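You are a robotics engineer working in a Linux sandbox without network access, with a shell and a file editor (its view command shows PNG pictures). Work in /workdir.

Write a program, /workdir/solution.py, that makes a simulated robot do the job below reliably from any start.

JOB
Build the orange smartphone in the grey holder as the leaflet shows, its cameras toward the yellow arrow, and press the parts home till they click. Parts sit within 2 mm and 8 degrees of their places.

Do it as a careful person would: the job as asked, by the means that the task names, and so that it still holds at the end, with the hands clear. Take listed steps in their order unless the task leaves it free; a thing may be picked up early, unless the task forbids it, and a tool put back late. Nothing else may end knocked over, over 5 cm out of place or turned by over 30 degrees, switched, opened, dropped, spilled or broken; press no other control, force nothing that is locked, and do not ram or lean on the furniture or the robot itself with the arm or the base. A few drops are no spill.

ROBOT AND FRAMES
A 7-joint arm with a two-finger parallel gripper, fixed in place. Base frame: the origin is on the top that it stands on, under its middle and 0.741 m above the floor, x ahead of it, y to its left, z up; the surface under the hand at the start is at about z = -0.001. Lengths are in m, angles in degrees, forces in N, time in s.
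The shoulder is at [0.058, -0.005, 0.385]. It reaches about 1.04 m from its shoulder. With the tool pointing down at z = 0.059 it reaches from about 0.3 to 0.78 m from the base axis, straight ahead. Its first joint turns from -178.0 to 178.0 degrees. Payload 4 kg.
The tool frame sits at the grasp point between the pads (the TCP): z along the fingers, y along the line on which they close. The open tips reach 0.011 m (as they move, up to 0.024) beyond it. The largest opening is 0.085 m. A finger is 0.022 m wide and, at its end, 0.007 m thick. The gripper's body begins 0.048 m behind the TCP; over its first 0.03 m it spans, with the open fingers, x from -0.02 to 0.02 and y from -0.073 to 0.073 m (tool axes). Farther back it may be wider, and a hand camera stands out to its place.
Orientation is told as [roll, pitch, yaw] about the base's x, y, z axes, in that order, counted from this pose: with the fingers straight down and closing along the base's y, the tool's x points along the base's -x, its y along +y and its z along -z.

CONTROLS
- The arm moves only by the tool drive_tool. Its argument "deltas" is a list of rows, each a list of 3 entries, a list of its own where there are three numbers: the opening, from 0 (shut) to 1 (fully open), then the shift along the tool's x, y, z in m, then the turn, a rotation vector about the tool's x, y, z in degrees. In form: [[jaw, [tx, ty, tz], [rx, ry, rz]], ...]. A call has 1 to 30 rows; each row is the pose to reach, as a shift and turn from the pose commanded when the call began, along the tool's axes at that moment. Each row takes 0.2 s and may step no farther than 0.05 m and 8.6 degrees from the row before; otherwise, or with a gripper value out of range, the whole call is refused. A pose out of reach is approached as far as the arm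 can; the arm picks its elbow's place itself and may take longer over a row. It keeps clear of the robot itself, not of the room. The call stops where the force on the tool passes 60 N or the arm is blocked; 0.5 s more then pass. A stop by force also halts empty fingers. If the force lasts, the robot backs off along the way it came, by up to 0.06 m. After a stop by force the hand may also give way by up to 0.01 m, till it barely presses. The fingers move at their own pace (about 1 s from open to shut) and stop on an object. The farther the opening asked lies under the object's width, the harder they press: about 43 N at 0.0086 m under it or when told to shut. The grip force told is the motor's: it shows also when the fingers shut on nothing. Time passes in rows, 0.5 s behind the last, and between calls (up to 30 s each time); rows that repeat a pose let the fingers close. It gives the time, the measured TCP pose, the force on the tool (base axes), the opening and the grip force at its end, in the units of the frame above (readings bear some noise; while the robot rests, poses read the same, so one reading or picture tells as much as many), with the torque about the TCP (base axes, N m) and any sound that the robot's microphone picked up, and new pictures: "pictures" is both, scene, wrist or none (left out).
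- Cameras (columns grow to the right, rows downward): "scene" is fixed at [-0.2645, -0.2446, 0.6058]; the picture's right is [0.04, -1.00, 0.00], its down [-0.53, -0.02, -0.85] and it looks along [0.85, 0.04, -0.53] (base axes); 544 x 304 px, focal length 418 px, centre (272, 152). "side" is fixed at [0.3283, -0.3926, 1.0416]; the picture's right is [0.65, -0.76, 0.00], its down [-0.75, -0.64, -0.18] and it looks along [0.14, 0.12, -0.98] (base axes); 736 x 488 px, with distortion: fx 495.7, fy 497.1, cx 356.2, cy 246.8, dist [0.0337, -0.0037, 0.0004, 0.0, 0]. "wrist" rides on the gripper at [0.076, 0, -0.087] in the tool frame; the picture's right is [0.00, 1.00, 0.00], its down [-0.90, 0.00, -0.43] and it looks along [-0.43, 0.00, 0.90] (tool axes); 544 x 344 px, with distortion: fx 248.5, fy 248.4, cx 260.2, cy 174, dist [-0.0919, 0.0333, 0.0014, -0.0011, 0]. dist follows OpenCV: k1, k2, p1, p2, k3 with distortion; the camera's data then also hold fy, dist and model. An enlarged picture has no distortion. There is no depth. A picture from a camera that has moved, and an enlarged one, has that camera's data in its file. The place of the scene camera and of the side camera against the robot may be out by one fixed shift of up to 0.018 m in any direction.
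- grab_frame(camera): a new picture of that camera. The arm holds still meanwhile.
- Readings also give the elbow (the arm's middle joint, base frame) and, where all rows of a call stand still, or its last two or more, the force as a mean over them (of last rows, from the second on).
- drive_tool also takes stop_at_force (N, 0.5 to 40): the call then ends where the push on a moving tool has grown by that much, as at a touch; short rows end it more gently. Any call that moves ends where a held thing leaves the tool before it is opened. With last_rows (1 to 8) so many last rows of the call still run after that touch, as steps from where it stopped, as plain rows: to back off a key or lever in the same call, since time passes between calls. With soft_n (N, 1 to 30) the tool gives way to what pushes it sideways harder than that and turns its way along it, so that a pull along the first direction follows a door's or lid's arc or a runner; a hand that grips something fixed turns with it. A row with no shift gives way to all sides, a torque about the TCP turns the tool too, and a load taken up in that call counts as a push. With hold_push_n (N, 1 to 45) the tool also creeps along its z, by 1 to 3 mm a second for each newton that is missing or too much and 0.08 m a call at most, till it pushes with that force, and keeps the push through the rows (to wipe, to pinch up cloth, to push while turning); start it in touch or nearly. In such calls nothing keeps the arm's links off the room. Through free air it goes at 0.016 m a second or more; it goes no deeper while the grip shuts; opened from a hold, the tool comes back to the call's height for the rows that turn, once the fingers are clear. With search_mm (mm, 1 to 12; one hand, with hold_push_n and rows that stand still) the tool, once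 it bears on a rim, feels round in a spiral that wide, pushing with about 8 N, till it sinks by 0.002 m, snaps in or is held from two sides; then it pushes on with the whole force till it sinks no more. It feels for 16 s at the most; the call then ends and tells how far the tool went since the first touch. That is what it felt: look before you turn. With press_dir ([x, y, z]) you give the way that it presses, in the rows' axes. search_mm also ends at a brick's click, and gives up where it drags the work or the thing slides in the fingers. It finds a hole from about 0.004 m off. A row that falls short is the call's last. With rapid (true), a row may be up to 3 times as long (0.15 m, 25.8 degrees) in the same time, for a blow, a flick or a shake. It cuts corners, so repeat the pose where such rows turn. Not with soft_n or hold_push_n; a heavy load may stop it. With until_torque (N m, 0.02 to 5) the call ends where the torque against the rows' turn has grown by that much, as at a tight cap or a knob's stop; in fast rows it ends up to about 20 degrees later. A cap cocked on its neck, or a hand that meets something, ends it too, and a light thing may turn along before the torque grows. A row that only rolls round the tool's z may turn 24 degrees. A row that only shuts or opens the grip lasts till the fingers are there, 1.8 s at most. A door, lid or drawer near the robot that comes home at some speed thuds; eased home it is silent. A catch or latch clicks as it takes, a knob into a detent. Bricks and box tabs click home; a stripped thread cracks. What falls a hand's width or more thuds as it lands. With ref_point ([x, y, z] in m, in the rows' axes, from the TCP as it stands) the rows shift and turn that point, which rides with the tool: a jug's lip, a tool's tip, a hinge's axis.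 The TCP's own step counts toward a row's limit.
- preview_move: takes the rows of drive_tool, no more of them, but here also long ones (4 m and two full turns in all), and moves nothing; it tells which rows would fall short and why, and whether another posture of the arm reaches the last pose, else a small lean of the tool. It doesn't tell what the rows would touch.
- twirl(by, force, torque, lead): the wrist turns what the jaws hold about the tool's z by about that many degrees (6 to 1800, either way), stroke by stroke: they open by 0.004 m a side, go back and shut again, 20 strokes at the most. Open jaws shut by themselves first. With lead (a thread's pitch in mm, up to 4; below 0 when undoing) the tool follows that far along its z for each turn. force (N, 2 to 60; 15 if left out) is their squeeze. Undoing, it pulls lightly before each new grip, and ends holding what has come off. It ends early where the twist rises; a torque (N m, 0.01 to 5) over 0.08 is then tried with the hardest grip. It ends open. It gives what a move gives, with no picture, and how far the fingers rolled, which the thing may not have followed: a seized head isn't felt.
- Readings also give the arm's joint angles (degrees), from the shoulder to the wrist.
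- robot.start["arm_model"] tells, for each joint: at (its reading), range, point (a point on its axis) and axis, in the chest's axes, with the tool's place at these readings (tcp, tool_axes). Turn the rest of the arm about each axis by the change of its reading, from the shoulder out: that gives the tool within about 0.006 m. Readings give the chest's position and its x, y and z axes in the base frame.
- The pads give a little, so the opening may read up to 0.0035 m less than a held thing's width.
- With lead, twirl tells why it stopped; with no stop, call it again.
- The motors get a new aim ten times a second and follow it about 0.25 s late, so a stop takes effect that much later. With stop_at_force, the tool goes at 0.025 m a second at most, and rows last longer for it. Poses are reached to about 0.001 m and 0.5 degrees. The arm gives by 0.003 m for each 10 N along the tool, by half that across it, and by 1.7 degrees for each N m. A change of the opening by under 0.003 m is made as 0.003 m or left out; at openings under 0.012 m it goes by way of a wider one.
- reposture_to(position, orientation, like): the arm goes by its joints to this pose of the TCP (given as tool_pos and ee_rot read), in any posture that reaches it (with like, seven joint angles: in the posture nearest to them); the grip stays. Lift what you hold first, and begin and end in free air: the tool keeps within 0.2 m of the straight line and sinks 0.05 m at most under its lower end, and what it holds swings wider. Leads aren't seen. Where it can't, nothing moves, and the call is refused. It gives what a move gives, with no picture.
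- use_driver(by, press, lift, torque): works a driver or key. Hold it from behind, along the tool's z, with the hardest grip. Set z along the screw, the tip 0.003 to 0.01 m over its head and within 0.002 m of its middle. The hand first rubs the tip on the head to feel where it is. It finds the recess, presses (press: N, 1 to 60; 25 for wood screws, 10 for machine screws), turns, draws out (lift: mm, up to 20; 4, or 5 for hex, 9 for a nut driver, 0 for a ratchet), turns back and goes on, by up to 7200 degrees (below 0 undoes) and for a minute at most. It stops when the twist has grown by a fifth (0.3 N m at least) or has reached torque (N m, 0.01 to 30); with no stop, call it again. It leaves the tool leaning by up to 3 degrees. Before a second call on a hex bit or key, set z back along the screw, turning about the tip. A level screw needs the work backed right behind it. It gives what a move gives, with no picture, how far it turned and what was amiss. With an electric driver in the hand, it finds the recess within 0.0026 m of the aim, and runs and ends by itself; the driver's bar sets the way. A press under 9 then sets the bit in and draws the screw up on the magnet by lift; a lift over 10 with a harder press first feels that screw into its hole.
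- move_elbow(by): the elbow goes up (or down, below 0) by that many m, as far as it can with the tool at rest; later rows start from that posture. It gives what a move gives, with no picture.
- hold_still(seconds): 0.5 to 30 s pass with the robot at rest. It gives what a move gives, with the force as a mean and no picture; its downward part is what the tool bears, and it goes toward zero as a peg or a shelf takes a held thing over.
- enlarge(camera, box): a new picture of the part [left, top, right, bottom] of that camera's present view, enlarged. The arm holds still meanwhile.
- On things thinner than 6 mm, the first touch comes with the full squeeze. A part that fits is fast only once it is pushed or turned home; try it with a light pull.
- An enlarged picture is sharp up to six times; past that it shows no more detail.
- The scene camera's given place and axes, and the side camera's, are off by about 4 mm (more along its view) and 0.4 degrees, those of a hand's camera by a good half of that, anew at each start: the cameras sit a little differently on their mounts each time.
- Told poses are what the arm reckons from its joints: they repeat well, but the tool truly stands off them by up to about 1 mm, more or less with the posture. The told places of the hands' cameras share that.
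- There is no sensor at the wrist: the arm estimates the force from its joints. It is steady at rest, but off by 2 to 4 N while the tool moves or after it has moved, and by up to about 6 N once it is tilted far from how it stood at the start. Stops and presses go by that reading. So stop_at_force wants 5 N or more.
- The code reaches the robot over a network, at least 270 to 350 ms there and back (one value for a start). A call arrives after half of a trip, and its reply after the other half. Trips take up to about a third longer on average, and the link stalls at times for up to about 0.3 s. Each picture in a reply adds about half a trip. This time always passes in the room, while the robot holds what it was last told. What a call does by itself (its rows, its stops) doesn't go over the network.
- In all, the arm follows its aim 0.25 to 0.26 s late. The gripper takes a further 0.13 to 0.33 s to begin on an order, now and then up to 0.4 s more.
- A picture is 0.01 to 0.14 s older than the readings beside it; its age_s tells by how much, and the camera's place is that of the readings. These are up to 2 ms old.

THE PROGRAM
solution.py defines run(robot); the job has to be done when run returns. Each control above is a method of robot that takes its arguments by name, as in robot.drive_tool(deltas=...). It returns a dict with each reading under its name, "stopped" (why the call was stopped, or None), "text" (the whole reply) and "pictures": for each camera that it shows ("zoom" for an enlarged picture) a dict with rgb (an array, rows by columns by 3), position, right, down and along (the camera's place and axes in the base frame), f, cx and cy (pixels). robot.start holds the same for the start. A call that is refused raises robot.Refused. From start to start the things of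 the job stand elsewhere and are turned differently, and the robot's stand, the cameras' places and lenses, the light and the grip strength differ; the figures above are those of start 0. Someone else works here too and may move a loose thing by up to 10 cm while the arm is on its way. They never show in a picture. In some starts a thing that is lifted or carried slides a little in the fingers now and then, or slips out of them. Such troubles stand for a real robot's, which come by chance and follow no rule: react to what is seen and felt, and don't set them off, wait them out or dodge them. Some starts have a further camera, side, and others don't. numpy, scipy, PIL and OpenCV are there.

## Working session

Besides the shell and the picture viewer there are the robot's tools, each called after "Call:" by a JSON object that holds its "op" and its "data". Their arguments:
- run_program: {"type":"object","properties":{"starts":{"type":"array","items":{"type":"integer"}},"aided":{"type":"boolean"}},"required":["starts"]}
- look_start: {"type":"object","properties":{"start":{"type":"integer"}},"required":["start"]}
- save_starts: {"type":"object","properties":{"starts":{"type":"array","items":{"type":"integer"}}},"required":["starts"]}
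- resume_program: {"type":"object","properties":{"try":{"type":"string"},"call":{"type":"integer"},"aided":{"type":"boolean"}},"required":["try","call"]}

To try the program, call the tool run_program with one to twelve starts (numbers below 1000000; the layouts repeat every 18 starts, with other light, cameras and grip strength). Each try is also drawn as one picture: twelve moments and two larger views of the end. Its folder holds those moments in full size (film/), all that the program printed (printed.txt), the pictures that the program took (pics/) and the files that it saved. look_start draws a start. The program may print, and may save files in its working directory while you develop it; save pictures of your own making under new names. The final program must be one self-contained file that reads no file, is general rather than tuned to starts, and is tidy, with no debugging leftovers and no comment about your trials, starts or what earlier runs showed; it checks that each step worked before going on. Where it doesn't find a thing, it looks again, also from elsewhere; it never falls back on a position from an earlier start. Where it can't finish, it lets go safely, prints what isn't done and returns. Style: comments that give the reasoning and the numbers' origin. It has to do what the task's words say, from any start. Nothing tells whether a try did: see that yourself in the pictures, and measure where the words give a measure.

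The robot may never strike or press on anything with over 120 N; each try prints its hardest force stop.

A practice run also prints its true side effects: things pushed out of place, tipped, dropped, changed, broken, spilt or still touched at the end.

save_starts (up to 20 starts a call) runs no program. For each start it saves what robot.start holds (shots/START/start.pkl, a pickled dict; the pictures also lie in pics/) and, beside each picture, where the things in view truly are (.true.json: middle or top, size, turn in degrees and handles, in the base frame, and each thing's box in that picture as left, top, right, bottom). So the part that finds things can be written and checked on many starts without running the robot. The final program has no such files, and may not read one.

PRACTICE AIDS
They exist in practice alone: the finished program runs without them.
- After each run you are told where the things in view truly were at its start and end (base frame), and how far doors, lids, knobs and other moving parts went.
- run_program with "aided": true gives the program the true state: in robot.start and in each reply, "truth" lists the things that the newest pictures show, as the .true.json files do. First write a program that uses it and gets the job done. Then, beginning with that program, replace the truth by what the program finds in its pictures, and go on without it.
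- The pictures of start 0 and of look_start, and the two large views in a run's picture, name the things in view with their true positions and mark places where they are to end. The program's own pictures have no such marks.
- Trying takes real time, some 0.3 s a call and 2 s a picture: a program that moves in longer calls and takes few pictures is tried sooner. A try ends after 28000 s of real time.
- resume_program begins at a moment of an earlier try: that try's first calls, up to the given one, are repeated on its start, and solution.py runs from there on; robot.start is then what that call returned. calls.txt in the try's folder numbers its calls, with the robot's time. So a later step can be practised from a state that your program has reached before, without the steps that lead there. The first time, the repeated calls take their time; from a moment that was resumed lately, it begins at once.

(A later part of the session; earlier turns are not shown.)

Call:
{"op": "run_program", "data": {"starts": [46,28,10], "aided": true}}

```text
start 46: the program ran to its end; ended at 264 s after 146 calls; force stops 0; side effects: none; picture: runs/074_start46/film.png
truly, at the start (base frame, m): small phone frame middle [0.422, 0.079, 0.006], turned -144.0 degrees; phone earpiece middle [0.552, -0.049, 0.005], turned -144.0 degrees; headphone jack middle [0.625, 0.004, 0.006], turned -144.0 degrees; sim reader middle [0.514, 0.078, 0.005], turned -144.0 degrees; memory card reader middle [0.551, 0.105, 0.005], turned -144.0 degrees; vibration motor middle [0.482, 0.123, 0.005], turned -144.0 degrees; phone loudspeaker middle [0.256, -0.144, 0.006], turned -138.0 degrees; rear camera middle [0.515, -0.076, 0.006], turned -144.0 degrees; front camera middle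 [0.59, -0.022, 0.006], turned -144.0 degrees; small main board middle [0.494, -0.017, 0.005], turned -144.0 degrees; large shield middle [0.551, 0.025, 0.005], turned -144.0 degrees; small shield middle [0.591, 0.054, 0.005], turned -144.0 degrees; charging port board middle [0.483, 0.186, 0.006], turned -144.0 degrees; small phone battery middle [0.201, -0.093, 0.006], turned -138.0 degrees; wide board bracket middle [0.334, -0.276, 0.004], turned -129.0 degrees; narrow antenna bracket middle [0.34, -0.27, 0.003], turned -138.0 degrees
truly, at the end (base frame, m): small phone frame middle [0.422, 0.079, 0.006], turned -144.0 degrees; phone earpiece middle [0.552, -0.049, 0.005], turned -144.0 degrees; headphone jack middle [0.625, 0.004, 0.006], turned -144.0 degrees; sim reader middle [0.514, 0.078, 0.005], turned -144.0 degrees; memory card reader middle [0.551, 0.105, 0.005], turned -144.0 degrees; vibration motor middle [0.482, 0.123, 0.005], turned -144.0 degrees; phone loudspeaker middle [0.256, -0.144, 0.006], turned -138.0 degrees; rear camera middle [0.515, -0.076, 0.006], turned -144.0 degrees; front camera middle [0.59, -0.022, 0.006], turned -144.0 degrees; small main board middle [0.494, -0.017, 0.005], turned -144.0 degrees; large shield middle [0.551, 0.025, 0.005], turned -144.0 degrees; small shield middle [0.591, 0.054, 0.005], turned -144.0 degrees; charging port board middle [0.483, 0.186, 0.006], turned -144.0 degrees; small phone battery middle [0.201, -0.093, 0.006], turned -138.0 degrees; wide board bracket middle [0.357, -0.111, 0.013], turned -171.0 degrees; narrow antenna bracket middle [0.371, -0.11, 0.016], turned 178.0 degrees
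calls 146 real 190 cpu 9

start 28: the program ran to its end; ended at 248 s after 141 calls; force stops 0; side effects: none; picture: runs/074_start28/film.png
truly, at the start (base frame, m): small phone frame middle [0.422, 0.079, 0.009], turned -144.0 degrees; phone earpiece middle [0.552, -0.049, 0.009], turned -144.0 degrees; headphone jack middle [0.625, 0.004, 0.009], turned -144.0 degrees; sim reader middle [0.514, 0.078, 0.009], turned -144.0 degrees; memory card reader middle [0.551, 0.105, 0.009], turned -144.0 degrees; vibration motor middle [0.482, 0.123, 0.009], turned -144.0 degrees; phone loudspeaker middle [0.256, -0.144, 0.009], turned -138.0 degrees; rear camera middle [0.515, -0.076, 0.01], turned -144.0 degrees; front camera middle [0.59, -0.022, 0.009], turned -144.0 degrees; small main board middle [0.494, -0.017, 0.008], turned -144.0 degrees; large shield middle [0.551, 0.025, 0.008], turned -144.0 degrees; small shield middle [0.591, 0.054, 0.008], turned -144.0 degrees; charging port board middle [0.483, 0.186, 0.009], turned -144.0 degrees; small phone battery middle [0.201, -0.093, 0.009], turned -138.0 degrees; wide board bracket middle [0.334, -0.276, 0.007], turned -129.0 degrees; narrow antenna bracket middle [0.34, -0.27, 0.006], turned -138.0 degrees
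truly, at the end (base frame, m): small phone frame middle [0.422, 0.079, 0.009], turned -144.0 degrees; phone earpiece middle [0.552, -0.049, 0.009], turned -144.0 degrees; headphone jack middle [0.625, 0.004, 0.009], turned -144.0 degrees; sim reader middle [0.514, 0.078, 0.009], turned -144.0 degrees; memory card reader middle [0.551, 0.105, 0.009], turned -144.0 degrees; vibration motor middle [0.482, 0.123, 0.009], turned -144.0 degrees; phone loudspeaker middle [0.256, -0.144, 0.009], turned -138.0 degrees; rear camera middle [0.515, -0.076, 0.01], turned -144.0 degrees; front camera middle [0.59, -0.022, 0.009], turned -144.0 degrees; small main board middle [0.494, -0.017, 0.008], turned -144.0 degrees; large shield middle [0.551, 0.025, 0.008], turned -144.0 degrees; small shield middle [0.591, 0.054, 0.008], turned -144.0 degrees; charging port board middle [0.483, 0.186, 0.009], turned -144.0 degrees; small phone battery middle [0.201, -0.093, 0.009], turned -138.0 degrees; wide board bracket middle [0.354, -0.111, 0.015], turned -170.0 degrees; narrow antenna bracket middle [0.369, -0.112, 0.019], turned -171.0 degrees
calls 141 real 182 cpu 10

start 10: the program ran to its end; ended at 191 s after 111 calls; force stops 1, the hardest at 62 N; side effects: none; picture: runs/074_start10/film.png
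truly, at the start (base frame, m): small phone frame middle [0.422, 0.079, 0.011], turned -144.0 degrees; phone earpiece middle [0.552, -0.049, 0.011], turned -144.0 degrees; headphone jack middle [0.625, 0.004, 0.011], turned -144.0 degrees; sim reader middle [0.514, 0.078, 0.011], turned -144.0 degrees; memory card reader middle [0.551, 0.105, 0.011], turned -144.0 degrees; vibration motor middle [0.482, 0.123, 0.011], turned -144.0 degrees; phone loudspeaker middle [0.256, -0.144, 0.011], turned -138.0 degrees; rear camera middle [0.515, -0.076, 0.012], turned -144.0 degrees; front camera middle [0.59, -0.022, 0.011], turned -144.0 degrees; small main board middle [0.494, -0.017, 0.01], turned -144.0 degrees; large shield middle [0.551, 0.025, 0.011], turned -144.0 degrees; small shield middle [0.591, 0.054, 0.011], turned -144.0 degrees; charging port board middle [0.483, 0.186, 0.011], turned -144.0 degrees; small phone battery middle [0.201, -0.093, 0.011], turned -138.0 degrees; wide board bracket middle [0.334, -0.276, 0.009], turned -129.0 degrees; narrow antenna bracket middle [0.34, -0.27, 0.008], turned -138.0 degrees
truly, at the end (base frame, m): small phone frame middle [0.422, 0.079, 0.011], turned -144.0 degrees; phone earpiece middle [0.552, -0.049, 0.011], turned -144.0 degrees; headphone jack middle [0.625, 0.004, 0.011], turned -144.0 degrees; sim reader middle [0.514, 0.078, 0.011], turned -144.0 degrees; memory card reader middle [0.551, 0.105, 0.011], turned -144.0 degrees; vibration motor middle [0.482, 0.123, 0.011], turned -144.0 degrees; phone loudspeaker middle [0.256, -0.144, 0.011], turned -138.0 degrees; rear camera middle [0.515, -0.076, 0.012], turned -144.0 degrees; front camera middle [0.59, -0.022, 0.011], turned -144.0 degrees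; small main board middle [0.494, -0.017, 0.01], turned -144.0 degrees; large shield middle [0.551, 0.025, 0.011], turned -144.0 degrees; small shield middle [0.591, 0.054, 0.011], turned -144.0 degrees; charging port board middle [0.483, 0.186, 0.011], turned -144.0 degrees; small phone battery middle [0.201, -0.093, 0.011], turned -138.0 degrees; wide board bracket middle [0.434, -0.09, 0.025], turned -71.0 degrees; narrow antenna bracket middle [0.433, -0.078, 0.019], turned -73.0 degrees
calls 111 real 138 cpu 10
```

```bash
cd /workdir; r=$(ls runs | tail -1); r=${r:0:3}; grep -hE 'TEST|Error|Trouble' runs/$r*/log.txt | cut -c11-190 | sed 's/\.0\b//g; s/,//g; s/W \[[^]]*\]//'
```

```text
63 lifted rel [-9.07 1.66 -2 -9 0]  2 3
67 down 0.4 F [-0.2  1.1  1.2] rel [-12.75 1.19 -3 -12 0]  1 5
79 a 10 F [11.7 14.2  8.5]  rel [-13.33 1.5 -3 -7 0]  1 4
90 a 12 F [-1.9 -3.4  1.8]  rel [-13.01 3.95 0 -2 0]  7 3
101 a 26 F [ 7.1 -0.1 34.7]  rel [-13.5 3.85 0 -2 0]  7 3
108 a 26 F [-2.   0.2 -1.4]  the force on the tool  rel [-12.56 3.51 0 -2 0]  8 3
64 lifted rel [-9.04 1.82 -1 -10 0]  3 2
68 down 2.8 F [-0.6  3.8  3.9] rel [-12.75 1.19 -1 -11 0]  2 2
79 a 20 F [1.6 5.4 7.8]  rel [-13.6 3.87 0 -1 0]  2 3
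90 a 40 F [0.2 1.1 2.6]  rel [-14.75 4.04 2 0 0]  16 16
101 a 60 F [-0.7  0.5  1.4]  rel [-13.46 3.42 2 -0 0]  16 16
112 a 80 F [-1.7  1.8  0.8]  rel [-14.33 4.42 2 -0 0]  16 16
123 a 100 F [-0.7  1.4  3.2]  rel [-13.57 3.12 2 -0 0]  16 16
134 a 120 F [-2.   1.1  1. ]  rel [-14.55 3.63 2 0 0]  16 16
138 a 126 F [-1.7  2.7  1.8]  rel [-14.71 3.08 2 -0 0]  16 16
58 lifted rel [-9.21 0.42 -1 -10 0]  3 2
62 down 3.4 F [-0.8  0.9 -0.3] rel [-12.75 1.19 -2 -12 0]  2 3
73 a 18 F [ 3.4 -3.2 14.2]  rel [-12.54 1.67 0 -11 0]  2 1
84 a 20 F [ 1.3  4.3 22.3]  rel [-12.59 1.23 1 -10 0]  5 4
95 a 40 F [ 1.4 -0.7 -0.6]  rel [-13.9 1.97 -1 -9 0]  15 13
106 a 60 F [-0.6  0.5 -1.9]  rel [-13.87 1.22 -1 -9 0]  15 13
117 a 80 F [ 0.3  0.3 -1.3]  rel [-14.19 0.82 0 -9 0]  15 13
128 a 100 F [-0.5 -0.5 -0.2]  rel [-14.13 2.3 0 -9 0]  14 13
139 a 120 F [ 0.2  0.  -2. ]  rel [-15.04 1.69 0 -9 0]  15 13
143 a 126 F [-0.6  0.4  0.4]  rel [-13.86 1.95 -1 -10 0]  15 13
```

```bash
cd /workdir; ls; wc -l src/*; cat dev/cfg.json; du -sh runs; ls runs | tail -20
```

```text
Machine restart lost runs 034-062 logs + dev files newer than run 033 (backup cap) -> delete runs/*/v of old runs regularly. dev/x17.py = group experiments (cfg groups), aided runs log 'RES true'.
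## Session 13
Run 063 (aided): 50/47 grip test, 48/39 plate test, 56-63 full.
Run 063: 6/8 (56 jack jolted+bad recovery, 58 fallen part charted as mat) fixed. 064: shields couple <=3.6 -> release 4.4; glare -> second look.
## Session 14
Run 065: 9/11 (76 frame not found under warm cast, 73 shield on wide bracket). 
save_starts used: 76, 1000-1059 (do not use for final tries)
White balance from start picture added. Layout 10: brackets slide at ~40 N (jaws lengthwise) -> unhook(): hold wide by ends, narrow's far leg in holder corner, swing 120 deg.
__pycache__
dev
leaflet.png
pics
runs
shots
solution.py
src
start0
   67 src/1_geometry.py
  235 src/2_kit.py
  291 src/3_vision.py
  223 src/4_arm.py
  325 src/5_bench.py
  667 src/6_job.py
 1808 total
{"tries":6,"real":630,"calls":1600,"only":["frame","wide"],"groups":{"46":["code","pair3.txt"],"28":["code","pair3.txt"],"10":["code","pair3.txt"]},"v":{"46":[74,27,5,4],"28":[74,27,7,6.5],"10":[74,-37,5,6.5]}}
4.3G	runs
065_start69
065_start70
065_start71
065_start72
065_start73
065_start74
065_start76
069_start46
070_start28
070_start46
071_start46
072_start10
072_start28
072_start46
073_start10
073_start28
073_start46
074_start10
074_start28
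074_start46
```

```bash
cd /workdir; sed -n 1,420p src/6_job.py
```

```text
# ------------------------------------------------------------------- the job

PLAY = 2.5  # between a part and each open pad
BITE = 4.2  # with less of a part's side between them, the chamfered tips tend to ride up over it
SQUEEZE = 9.0  # an opening so far under a part's width gives the full grip
LEANS = sorted([*range(-20, 20, 4), *range(20, 61, 5)], key=abs)  # the camera is on the high side above 0
OVER = (65, -57)  # the utmost leans at which the hand's body, and its camera, still clear the table


class Grip:
    """A way to hold a part.

    The pads close along the y axis of `origin`, a pose in the part's axes. The hand is shifted along
    the pads and leant about that axis. The tips' lowest corner is `foot` above the origin.
    """

    def __init__(self, width, origin, shift, lean, foot, side=BITE):
        self.width, self.origin, self.shift, self.lean, self.side = width, origin, shift, lean, side
        angle, tip = np.radians(abs(lean)) + 1e-9, fingertip(width)
        # Leaning pads meet the part only on either side of their low corner; that stretch is centred.
        ahead, behind = min((side - foot) / np.tan(angle), 2 * PAD * np.cos(angle)), (side - foot) * np.tan(angle)
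        middle = np.sign(lean) * (PAD * np.cos(angle) + (behind - ahead) / 2)
        self.T = origin @ pose((shift - middle, 0, foot + PAD * np.sin(angle)), (0, lean, 0)) @ DOWN @ level(z=-tip)
        # The fingers' outline as (distance from the pad, height above the tip), from gripping to open.
        play, half = PLAY * (width > 0), PAD + 0.8 * (abs(lean) < 15)
        outline = [(0.5, 0.9), (1.4, 0), (2.6, 0), (3.8, 0)] + [
            (u + play, h) for u, h in ((3.8, 0), (5.4, 1.6), (7, 3.2), (11, 10), (13, 14), (17, 21))]
        self.points = carry(self.T, [(x, s * (width / 2 + u), tip - h) for u, h in outline for s in (1, -1)
                                     for x in np.linspace(-half, half, 12)])

    def bite(self, edge):
        """How deep between the pads some 3 mm of an edge lie; its points are 1 mm apart."""
        x, _, z = carry(inv(self.T), edge).T
        inside = (PAD - abs(x)) * (1 if abs(self.lean) > 30 else 9)  # a pad that leans far bites with its side
        return np.sort(np.minimum(fingertip(self.width) - z, inside + 1.4 * (inside > 0)))[-4]


def handles(shape, face, T):
    """The four ways to grip a face of a shape that lies at T, each for a hand that stands as upright as it can.

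    Yields the grip's origin, the width, the length, the height, and points along the top edge.
    """
    for yaw in (0, 90, 180, 270):
        length, width = (face.h, face.w) if yaw % 180 else (face.w, face.h)
        middle, top = level(face.x, face.y, 0, yaw), min(face.z + 0.3 + shape.legs * bool(yaw % 180), shape.height)
        righted = pose(turn=(0, np.degrees(np.arctan2(*(T @ middle)[2, [0, 2]])), 0))
        x, _, z = carry(inv(righted), [(u * length / 2, 0, v) for u in (-1, 1) for v in (0, top)]).T
        straight = max(length / 2 - face.r, 1.5)
        edge = carry(middle, [(u, 0, top) for u in np.linspace(-straight, straight, int(2 * straight) + 1)])
        yield middle @ righted @ pose((x.mean(), 0, z.min())), width, length, np.ptp(z), edge


@dataclass
class Hold:
    """A part in the hand, and what is to become of it."""
    part: Model
    grip: Grip
    release: float  # the hand's lean if the part is laid aside
    direct: bool = False  # whether it can go straight to its seat
    T: np.ndarray = None  # its pose in the tool's axes
    taken: np.ndarray = None  # the same before it was lifted


class Job:
    def __init__(self, robot):
        self.arm = Arm(robot)
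        self.bench = Bench(robot, self.arm)
        self.at = self.bench.at
        self.hold = None
        self.built, self.clicked = [], []  # the steps that are done, and those of them that a catch holds
        self.tried = []  # the hand's poses in the latest grips, as long as they fail
        self.dazzled = []  # the hand's poses in which the camera did not make out what it held
        self.tosses = itertools.cycle((-48, -53, -43, -57))  # a small part that is turned over drops and may bounce back

    def seat(self, step):
        return self.at[step.base] @ step.seat

    def travel(self, goal):
        self.arm.travel(goal, self.bench.table + CARRY)

    def above(self, T):
        return raised(T, max(self.bench.table + CARRY - T[2, 3], 12))

    def reaches(self, T):
        """Whether the arm gets to a pose and above it, short of the wrist's stops at 175 and 117 degrees."""
        arm, above = self.arm, self.above(T)
        return min(arm.leeway(T), arm.leeway(above)) > 4 and abs(arm.twist(T)) < 168 and arm.bend(above) < 105

    def feel(self, T, doubt):
        """Touches down with the shut fingers on a surface within `doubt` of the tips' pose T; returns its height."""
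        arm = self.arm
        arm.jaw = 0
        self.travel(raised(T @ DOWN, fingertip(0) + doubt + 2))
        if not arm.touch(2 * doubt + 8):
            raise Trouble("there is nothing under the fingers")
        return arm.T[2, 3] - fingertip(0)

    def prepare(self):
        """Finds the work, the true place of the hand's camera, and the holder's height."""
        arm, bench = self.arm, self.bench
        bench.find_holder()
        bench.survey([FRAME])
        if FRAME not in self.at:
            bench.search(FRAME)
        # The shut fingers stand out against the frame, and show where the camera sits on the hand.
        self.travel(arm.within_reach(arm.upright(*self.at[FRAME][:2, 3], bench.table + CARRY)))
        sides = np.array([[0, 0, 1, PAD], [1, 0, 0, 0], [0, 1, 0, 3.6], [0, 0, 0, 1.0]])
        view = arm.look(carry(arm.T @ sides, FINGERS.corners(8)))
        view.boxes = []
        sightings = spot(view, FINGERS, arm.T @ sides, 8, 0, (4, 4, 4, 0.01, 0.01, 0.01))
        if not sightings:
            raise Trouble("the camera does not make out the fingers")
        # The seam between the pads narrows with the grip's strength, so colours count for more than edges here.
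        fingers = max(sightings, key=lambda s: s.score * likeness(view, FINGERS, s.T) ** 4)
        arm.mount = pose(sides[:3, 3] - (inv(arm.T) @ fingers.T)[:3, 3]) @ arm.mount
        # The fingers are too small to tell the camera's distance well. The frame tells it, once it is touched.
        bench.examine(FRAME)
        height = self.feel(level(*carry(self.at[FRAME], (0, 0, FLOOR)), yaw_of(arm.T)), 4) - FLOOR
        arm.rise(12)
        bench.examine(FRAME)
        ray = sides[:3, 3] - arm.mount[:3, 3]
        arm.mount = pose(ray / ray[2] * (self.at[FRAME][2, 3] - height)) @ arm.mount
        bench.table = self.feel(arm.upright(*carry(self.at[HOLDER], (0, 0, BED))) @ DOWN, 12) - BED
        self.at[HOLDER][2, 3] = bench.table
        arm.move(arm.within_reach(raised(arm.T, 110) @ level(-30)))
        sightings = spot(arm.look(), HOLDER, self.at[HOLDER], 20, 10, FLAT)
        if not sightings or sightings[0].score < 0.4:
            raise Trouble("the holder is not where it seemed")
        self.at[HOLDER] = flattened(sightings[0].T)
        bench.survey([step.part for step in STEPS[1:]])

    def grips(self, part, leans):
        """The ways to take a part as it lies, each with the first of `leans` that works, and their costs."""
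        arm, bench, T, shape = self.arm, self.bench, self.at[part], self.bench.shape(part)
        ground = carry(T, shape.corners())[:, 2].min()
        on_stand = ground > bench.table + MAT + 2.5 and bench.vacant(T[:3, 3], 0, *(set(self.at) - {HOLDER}))
        # Off its stand the port board is too thin for the tips, and is taken by the sides of its socket.
        face = shape.faces[1 if shape is PORT_BOARD and not on_stand and tilt_of(T) < 8 else 0]
        for origin, width, length, side, edge in handles(shape, face, T):
            if tilt_of(T @ origin) > 40 or face is PORT_BOARD.faces[1] and width != face.w:
                continue
            within = max(length / 2 - face.r - PAD, PAD - length / 2, 5.5)
            shifts = {s * shift for shift in (0, within / 2, within, length / 2 - face.r + PAD - 4.5) for s in (1, -1)}
            for shift, foot in itertools.product(shifts, {np.clip(side - BITE, -1.7, limit) for limit in (0.3, side)}):
                for lean in leans if width < OPEN - 10 else ():
                    grip = Grip(width, origin, shift, lean, foot, side)
                    hand, points = T @ grip.T, carry(T, grip.points)
                    if lean and foot > 0.3 or not self.reaches(hand):
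                        continue
                    lift = max(bench.overlap(points, part), ground - STAND * on_stand - points[:, 2].min(),
                               (shape.height_at(grip.points) - grip.points[:, 2]).max(), 0)
                    bite, doubts = grip.bite(edge - lift * T[2, :3]), bench.doubts(hand)
                    if bite > 1.6 and doubts < 7 and bench.overlap(carry(hand, HULL), part) - lift < -2:
                        failed = sum(apart(hand, P) < 15 and abs(wrap(yaw_of(inv(hand) @ P), 180)) < 20 for P in self.tried)
                        flimsy = (part.legs or part is PORT_BOARD) and width < length  # by the long edges of a thin plate
                        yield grip, (0.3 * abs(shift) / within + 2 * (abs(shift) > within) + abs(shift) / 40
                                     + abs(lean - leans[0]) / 8 + tilt_of(T @ origin) / 6 + 0.3 * (foot > 0.3)
                                     + 3 * max(BITE - bite, 0) + lift / 10 + 0.4 * doubts + 2 * failed + 2 * flimsy
                                     + 4 * bench.hidden(part, self.above(hand))
                                     + min(abs(arm.twist(hand) - arm.twist(arm.T)), 90) / 200)
                        break

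    def plan(self, step):
        """The best way to take a part, or None if it is out of reach as it lies."""
        arm, bench, part, options = self.arm, self.bench, step.part, []
        T, shape = self.at[part], bench.shape(part)
        there = raised(self.seat(step), max(step.release - 0.15, 1.8))
        for grip, cost in self.grips(part, LEANS):
            flat = np.degrees(np.arctan2(grip.T[2, 0], -grip.T[2, 2]))
            if tilt_of(T) > 50:  # it is tipped far enough to topple, from the pads' lower corner
                options.append((cost + np.sign(flat) * (grip.shift / 5 - 1), Hold(part, grip, np.clip(flat, -52, 55))))
            options.append((cost + 14, Hold(part, grip, np.clip(flat, -25, max(grip.lean, 25)))))
            if shape is part and tilt_of(T) < 0.5 and abs(grip.lean) <= 12 and self.reaches(there @ grip.T):
                drop = max(bench.overlap(carry(there, grip.points), part), 0)
                swing = abs(arm.twist(there @ grip.T) - arm.twist(T @ grip.T))
                hidden = inv(grip.T)[0, 3] < 1 - PAD  # from the camera, behind the fingers
                hidden += sum(apart(there, P) < 50 and norm(turn_of(inv(P) @ there @ grip.T)) < 20 for P in self.dazzled) / 3
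                options.append((cost + 1.5 * drop + 0.4 * bench.doubts(there @ grip.T) + swing / 600 + 3 * hidden,
                                Hold(part, grip, grip.lean, direct=True)))
        # A part on its face is taken by a hand that leans one way, and let go leaning the other way.
        # That brings it only a little past the vertical, so it is turned end over end, and topples best if slender.
        for grip, cost in self.grips(part, OVER[:1]) if shape is part.overturned[0] else ():
            if bench.roomy(T @ grip.T, part):
                stout = part.height / part.size.prod() * grip.width
                options.append((cost - grip.shift / 5 + 15 * stout - 6 + abs(arm.twist(T @ grip.T)) / 60,
                                Hold(part, grip, OVER[1])))
        return min(options, key=lambda option: option[0])[1] if options else None

    def swing(self, part):
        """Turns a far part toward the robot, so that a leaning hand can take it by its sides.

        Its near end is drawn in or, if something lies in the way of that, its far end is pushed out.
        """
        arm, bench, T, ways = self.arm, self.bench, flattened(self.at[part]), []
        if part.size[0] > part.size[1]:
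            T = T @ level(yaw=90)
        width, length = sorted(part.size)
        for outward in (False, True):
            toward = np.sign(carry(inv(T), arm.shoulder)) * (-1) ** outward
            start = level(*carry(T, toward * (-width / 2 - 18 - 12 * outward, 0.4 * length, 0)))
            swept = carry(T, toward * [(width / 2 + u * length, v * length, 0)
                                       for u in (0.1, 0.2, 0.3) for v in (0.1, 0.3, 0.5)])
            # Going outward, the tips' end faces push; they have to be steep, or they slide over the part.
            poses = (start @ Grip(0, level(yaw=arm.heading(start @ DOWN)), 0, lean, 16, 16).T
                     for lean in LEANS if lean >= 40 or not outward)
            push = pose(T[:3, 0] * toward[0] * (16 + 0.3 * length))
            ways += [(0.2 * outward - bench.bare(swept, part).mean(), P, push) for P in poses
                     if self.reaches(raised(P, -16)) and self.reaches(push @ raised(P, -16))][:1]
        bench.lose(part, T)
        if not ways:
            bench.mirages.append((part, T))
            return
        _, goal, push = min(ways, key=lambda way: way[0])
        arm.jaw = 0
        self.travel(goal)
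        arm.touch(26)
        arm.rise(4.5)  # the first 2.5 mm only unload the joints
        arm.drive(line(arm.T, push @ arm.T, 4), stop_at_force=12)
        arm.move(self.above(arm.T))

    def drag_out(self, part):
        """Drags a part that the fingers cannot get round to the most open ground near it."""
        arm, bench, T, shape = self.arm, self.bench, self.at[part], self.bench.shape(part)
        corners = carry(T, shape.corners(-2))
        foot = level(*corners.mean(0)[:2], corners[:, 2].min() + 1.2)
        corners[:, 2] = foot[2, 3]
        around = lattice(foot, 6, (part.size.max() / 2 + 12) / 6).reshape(-1, 3)
        self.tried, ways = [], []
        bench.mirages.append((part, T))
        self.put_finger_on(part, raised(foot, np.ptp(carry(T, shape.corners())[:, 2]) - 1.2 - part.height),
                           turns=15, aside=PAD + shape.size.min() / 2 - 1.5)
        for yaw in range(0, 360, 15):
            for shift in carry(level(yaw=yaw), [(far, 0, 0) for far in range(10, 121, 5)]):
                crowding = (bench.depths(around + shift, part) > 0).mean()
                blocked = (bench.depths(corners + shift, part) > 0).mean()
                ways.append((crowding + blocked + norm(shift) / 500 + (arm.leeway(pose(shift) @ arm.T) < 10), *shift))
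                if blocked > 0.3:
                    break
        shift, start = pose(min(ways)[1:]), raised(arm.T, -1.5)
        bench.lose(part, shift @ T)
        arm.drive([start, start] + line(start, shift @ start, 5), rest=1, stop_at_force=12)
        arm.rise(20)

    def approach(self, step):
        """Goes above a part until a look from there confirms the way to take it; returns that way and the view."""
        arm, bench, part, view = self.arm, self.bench, step.part, None
        for k in range(10):
            if part not in self.at:
                bench.search(part)
            hold = self.plan(step)
            if hold is None and norm(arm.wrist(arm.upright(*self.at[part][:3, 3]))) > arm.spans[1] - 30:
                self.swing(part)
                continue
            if view and (hold is None or len(self.tried) > 2):
                self.drag_out(part)
                view = None
                continue
            hands = [self.at[part] @ hold.grip.T] if hold else [
                arm.upright(*self.at[part][:3, 3], twist) for twist in (0, -75, 75, -150, 150)]
            goal = min(map(self.above, hands), key=lambda hand: bench.hidden(part, hand))
            if hold and view and arm.is_at(goal, 16):
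                return hold, view
            arm.jaw = min(hold.grip.width + 30, OPEN) if hold else OPEN  # out of the camera's way
            self.travel(goal)
            T, shape = self.at[part], bench.shape(part)
            view = bench.examine(part)
            if tilt_of(T) < 1 < tilt_of(self.at[part]):  # what it leans on may be a mat that has shifted
                bench.oversee(T[:3, 3])
                continue
            moved = abs(carry(inv(T) @ self.at[part], shape.corners()) - shape.corners()).max()
            if hold and k > 1 and bench.shape(part) is shape and moved < k + 1:  # two ways may be equally good
                return hold, view
        raise Trouble(f"there is no way to take the {part.name}")

    def pick(self, step):
        self.take(*self.approach(step))

    def take(self, hold, view):
        arm, bench, part = self.arm, self.bench, hold.part
        T, shape, grip = self.at[part], bench.shape(part), hold.grip
        points = carry(T, grip.points)
        ground = points[:, 2].min() + bench.overlap(points, part)
        start = raised(T @ grip.T, max(ground - points[:, 2].min(), 0) + 4)
        arm.jaw = grip.width + 2 * PLAY
        arm.follow(line(arm.T, raised(start, grip.side + 4)) + [raised(start, grip.side + 2), raised(start, grip.side - 1), start])
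        # The camera is vague about heights, so the open fingers feel for the ground, unless another part is there.
        felt = bench.vacant(points, 0, part, HOLDER).all() and arm.touch(STAND + 14)
        if felt:
            tips = carry(arm.T, [(x, y * (arm.opening / 2 + 2.6), fingertip(arm.opening))
                                 for x in (-PAD, PAD) for y in (-1, 1)])[:, 2]
            ground = min(tips.mean(), tips.min() + 0.2)
        stand = ground + STAND - part.legs * (shape is part)  # legs hang over a stand
        under_tips = max(shape.height_at(grip.points).max(), 0)
        small, sink = part.size.max() < 30, 0
        # The heights that it may lie at, each with a bias: a small part that has never been moved is on its stand.
        heights = [(ground - under_tips, 0), (stand, -4 * (small and part not in bench.stands)),
                   (T[2, 3] + bench.overlap(carry(T, shape.corners(-1)[::2]), part), 2 + 4 * (len(self.tried) % 2))]
        height, _ = min(heights, key=lambda h: abs(h[0] - T[2, 3]) + h[1])
        if tilt_of(T) < 0.5 and abs(height - T[2, 3]) < (2.5 if shape is part and not small else 6):
            T = self.at[part] = flattened(fit(shape, [view], view.slide(T, height), FLAT)[0])
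            if height == stand:
                half = np.append(part.size * (0.3, 0.4) + 0.4, 0)  # a stand is 0.6 by 0.8 of its part
                bench.stands.setdefault(part, (raised(T, ground + STAND - height), -half, half))
        else:  # its pose is too uncertain: it is laid flat first; a small part is also taken as low down as may be
            hold.direct, sink = False, 8 if small else 0.8
        lift = ground - carry(T, grip.points)[:, 2].min() + 0.1
        arm.settle(raised(T @ grip.T, max(lift, -sink)), carry(inv(grip.T), shape.corners()), (0.45, 0.45, 0.25))
        hold.T = hold.taken = inv(arm.T) @ T
        self.hold = hold
        self.tried.append(arm.T)
        arm.grip(grip.width + 1.5)
        # Tips that bear on the ground ride up less readily over a thin disc, or over the port's rounded socket.
        if under_tips or felt and lift > -0.3 and not part.folds and height != stand and grip.lean < 30:
            arm.rise(-4)
        arm.grip(grip.width - SQUEEZE)
        if abs(arm.opening - grip.width + 0.3) > 1.4:
            raise Trouble(f"the fingers missed the {part.name}")
        if hold.direct:
            self.check_hold(arm.look(carry(T, part.corners(24))), lifted=False)
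            hold.taken = hold.T
        arm.drive([raised(arm.T, 2), raised(arm.T, 5)] + line(raised(arm.T, 5), self.above(arm.T), 10))
        del self.at[part], self.tried[:]

    def check_hold(self, view, lifted=True):
        """Measures how the part sits in the hand. The pads centre it, but not along their width."""
        arm, hold = self.arm, self.hold
        planned = inv(hold.grip.T)
        guess = arm.T @ planned @ flattened(hold.grip.T @ hold.taken)
        for sighting in spot(view, hold.part, guess, 5, 3, HELD):
            T = sighting.T
            # In one picture a slide down the pads looks like a shift along them, but a carried part slides down.
            if lifted and apart(T, guess) > 0.4:
                lower = (fit(hold.part, [view], view.slide(T, T[2, 3] - by), HELD)[0] for by in np.arange(0, 3.5, 0.2))
                T = min(lower, key=lambda P: apart(P, guess))
            T = inv(arm.T) @ T
            if sighting.score > 0.3 and abs(T[1, 3] - planned[1, 3]) < 1 and arm.opening > hold.grip.width - 2:
                hold.T = T
                return
        self.dazzled.append(arm.T)
        raise Trouble(f"the {hold.part.name} does not sit in the fingers")

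    def let_go(self):
        arm, hold = self.arm, self.hold
        self.at[hold.part], self.hold = arm.T @ hold.T, None
        arm.grip(hold.grip.width + 2 * PLAY - 1)
        # A part that is tipped topples toward the hand, which therefore backs off along the fingers.
        back = hold.grip.side + 9 + hold.part.size.max() / 2 * (tilt_of(arm.T) > 45)
        arm.drive(line(arm.T, arm.T @ level(z=-back) if tilt_of(arm.T) > 45 else raised(arm.T, back), 10))

    def can_turn_over(self, T):
        """Whether a hand that leans all the way could take something from about T."""
        hands = (T @ Grip(0, np.eye(4), shift, OVER[0], 0).T for shift in (-10, 10))
        return all(self.reaches(hand) and self.bench.roomy(hand, None) for hand in hands)

    def lay_aside(self):
        """Lays the held part on bare table, where the hand can take it again as it likes."""
        arm, bench, hold, part = self.arm, self.bench, self.hold, self.hold.part
        turning = hold.release == OVER[1]
        hand = pose(turn=(0, next(self.tosses) if turning and part.size.max() < 30 else hold.release, 0)) @ DOWN
        corners = carry(hand @ hold.T, bench.shape(part).corners())
        body = np.vstack([carry(inv(hold.grip.T), hold.grip.points), HULL + (0, 0, 3)])
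        extent = np.ptp(corners, axis=0)
        # It topples from its lowest edge, and then takes up more room on that side.
        fall = np.hypot(extent[0], extent[2]) - extent[0]
        way = np.sign(corners[:, 0].mean() - corners[corners[:, 2].argmin(), 0])
        hand = level(*-corners.mean(0)[:2] - (way * fall / 2, 0), -min(*corners[:, 2], *carry(hand, body)[:, 2])) @ hand
        half = (extent + (fall, 0, 0)) / 2 + (12 if part.size.max() > 80 else 22)
        footprint = lattice(np.eye(4), 7, 1 / 7).reshape(-1, 3) * half
        still_overturned = bench.shape(part) is part.overturned[0] and not turning

        def fits(place):
            return (self.reaches(place @ hand) and bench.bare(carry(place, footprint)).all()
                    and (-26 < hold.release < 46 or bench.roomy(place @ hand, None))
                    and (not still_overturned or self.can_turn_over(place)))

        points = carry(self.at[HOLDER], [(x, y, 0) for x in range(-300, 401, 15) for y in range(-300, 141, 15)])
        places = [arm.upright(*point, twist) @ DOWN for point in points[bench.bare(points)]
                  if arm.leeway(raised(arm.upright(*point), 25)) > 25 for twist in range(-125, 126, 25)]
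        places.sort(key=lambda place: apart(place, arm.T) + 2 * abs(arm.twist(place @ DOWN) - arm.twist(arm.T)))
        places = list(itertools.islice(filter(fits, places), 40))
        if not places:
            raise Trouble(f"there is no room to lay the {part.name} down")
        place = min(places, key=lambda place: bench.doubts(place @ hand))
        arm.travel(raised(place @ hand, 14), bench.table + CARRY + fall)
        arm.touch(14 if turning else 24)  # the camera is not to touch
        rolled = arm.opening < hold.grip.width - 2
        self.let_go()
        if rolled or abs(hold.release - hold.grip.lean) > 40 or tilt_of(self.at[part]) > 5:
            bench.note(part, part, place)  # it has toppled, and how is left to the next look
            bench.fallen.add(part)

    def unhook(self):
        """Frees the narrow bracket, if it is hooked under a leg of the wide one.

        Pulling them apart takes some 40 N, and levering a tenth of that. So the narrow one's far end
        is stood in a corner of the holder, and the wide one is swung off it.
        """
        arm, bench, wide = self.arm, self.bench, WIDE_BRACKET
        if wide not in self.at:
            bench.search(wide)
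        self.look_down_on(wide, self.at[wide])
        view, (long, broad) = bench.examine(wide), wide.size / 2
        steel, end, side = max((likeness(view, BRACKET_PATCH, self.at[wide] @ level(end * (long + 4), side * 7)), end, side)
                               for end in (1, -1) for side in (1, -1))
        if steel > LIKELY:
            # The pads take only the 4 mm of the legs that the narrow bracket's end does not swing past.
            grips = [Grip(2 * long, level(yaw=90 * way), -way * side * (broad + PAD - 4), 0, 0.3) for way in (1, -1)]
            # The corner's rim passes inside the wide bracket's far leg.
            corners = [self.at[HOLDER] @ level(yaw=yaw) @ level(-end * (70 - long), -side * (27 - broad), BED) for yaw in (90, -90)]
            joint = level(end * long, side * 4)
            swing = [joint @ level(yaw=end * side * angle) @ inv(joint) for angle in range(0, 121, 5)]
            grip, corner = min(itertools.product(grips, corners), key=lambda way: max(
                abs(arm.twist(T @ way[0].T)) for T in [self.at[wide], *(way[1] @ swing)]))
            arm.jaw = OPEN
            self.travel(self.above(self.at[wide] @ grip.T))
            self.take(Hold(wide, grip, 0), bench.examine(wide))
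            self.travel(raised(corner @ grip.T, 9))
            arm.touch(14)
            arm.drive(list(arm.T @ inv(grip.T) @ swing @ grip.T), stop_at_force=30)
            bench.lose(NARROW_BRACKET, corner)
```

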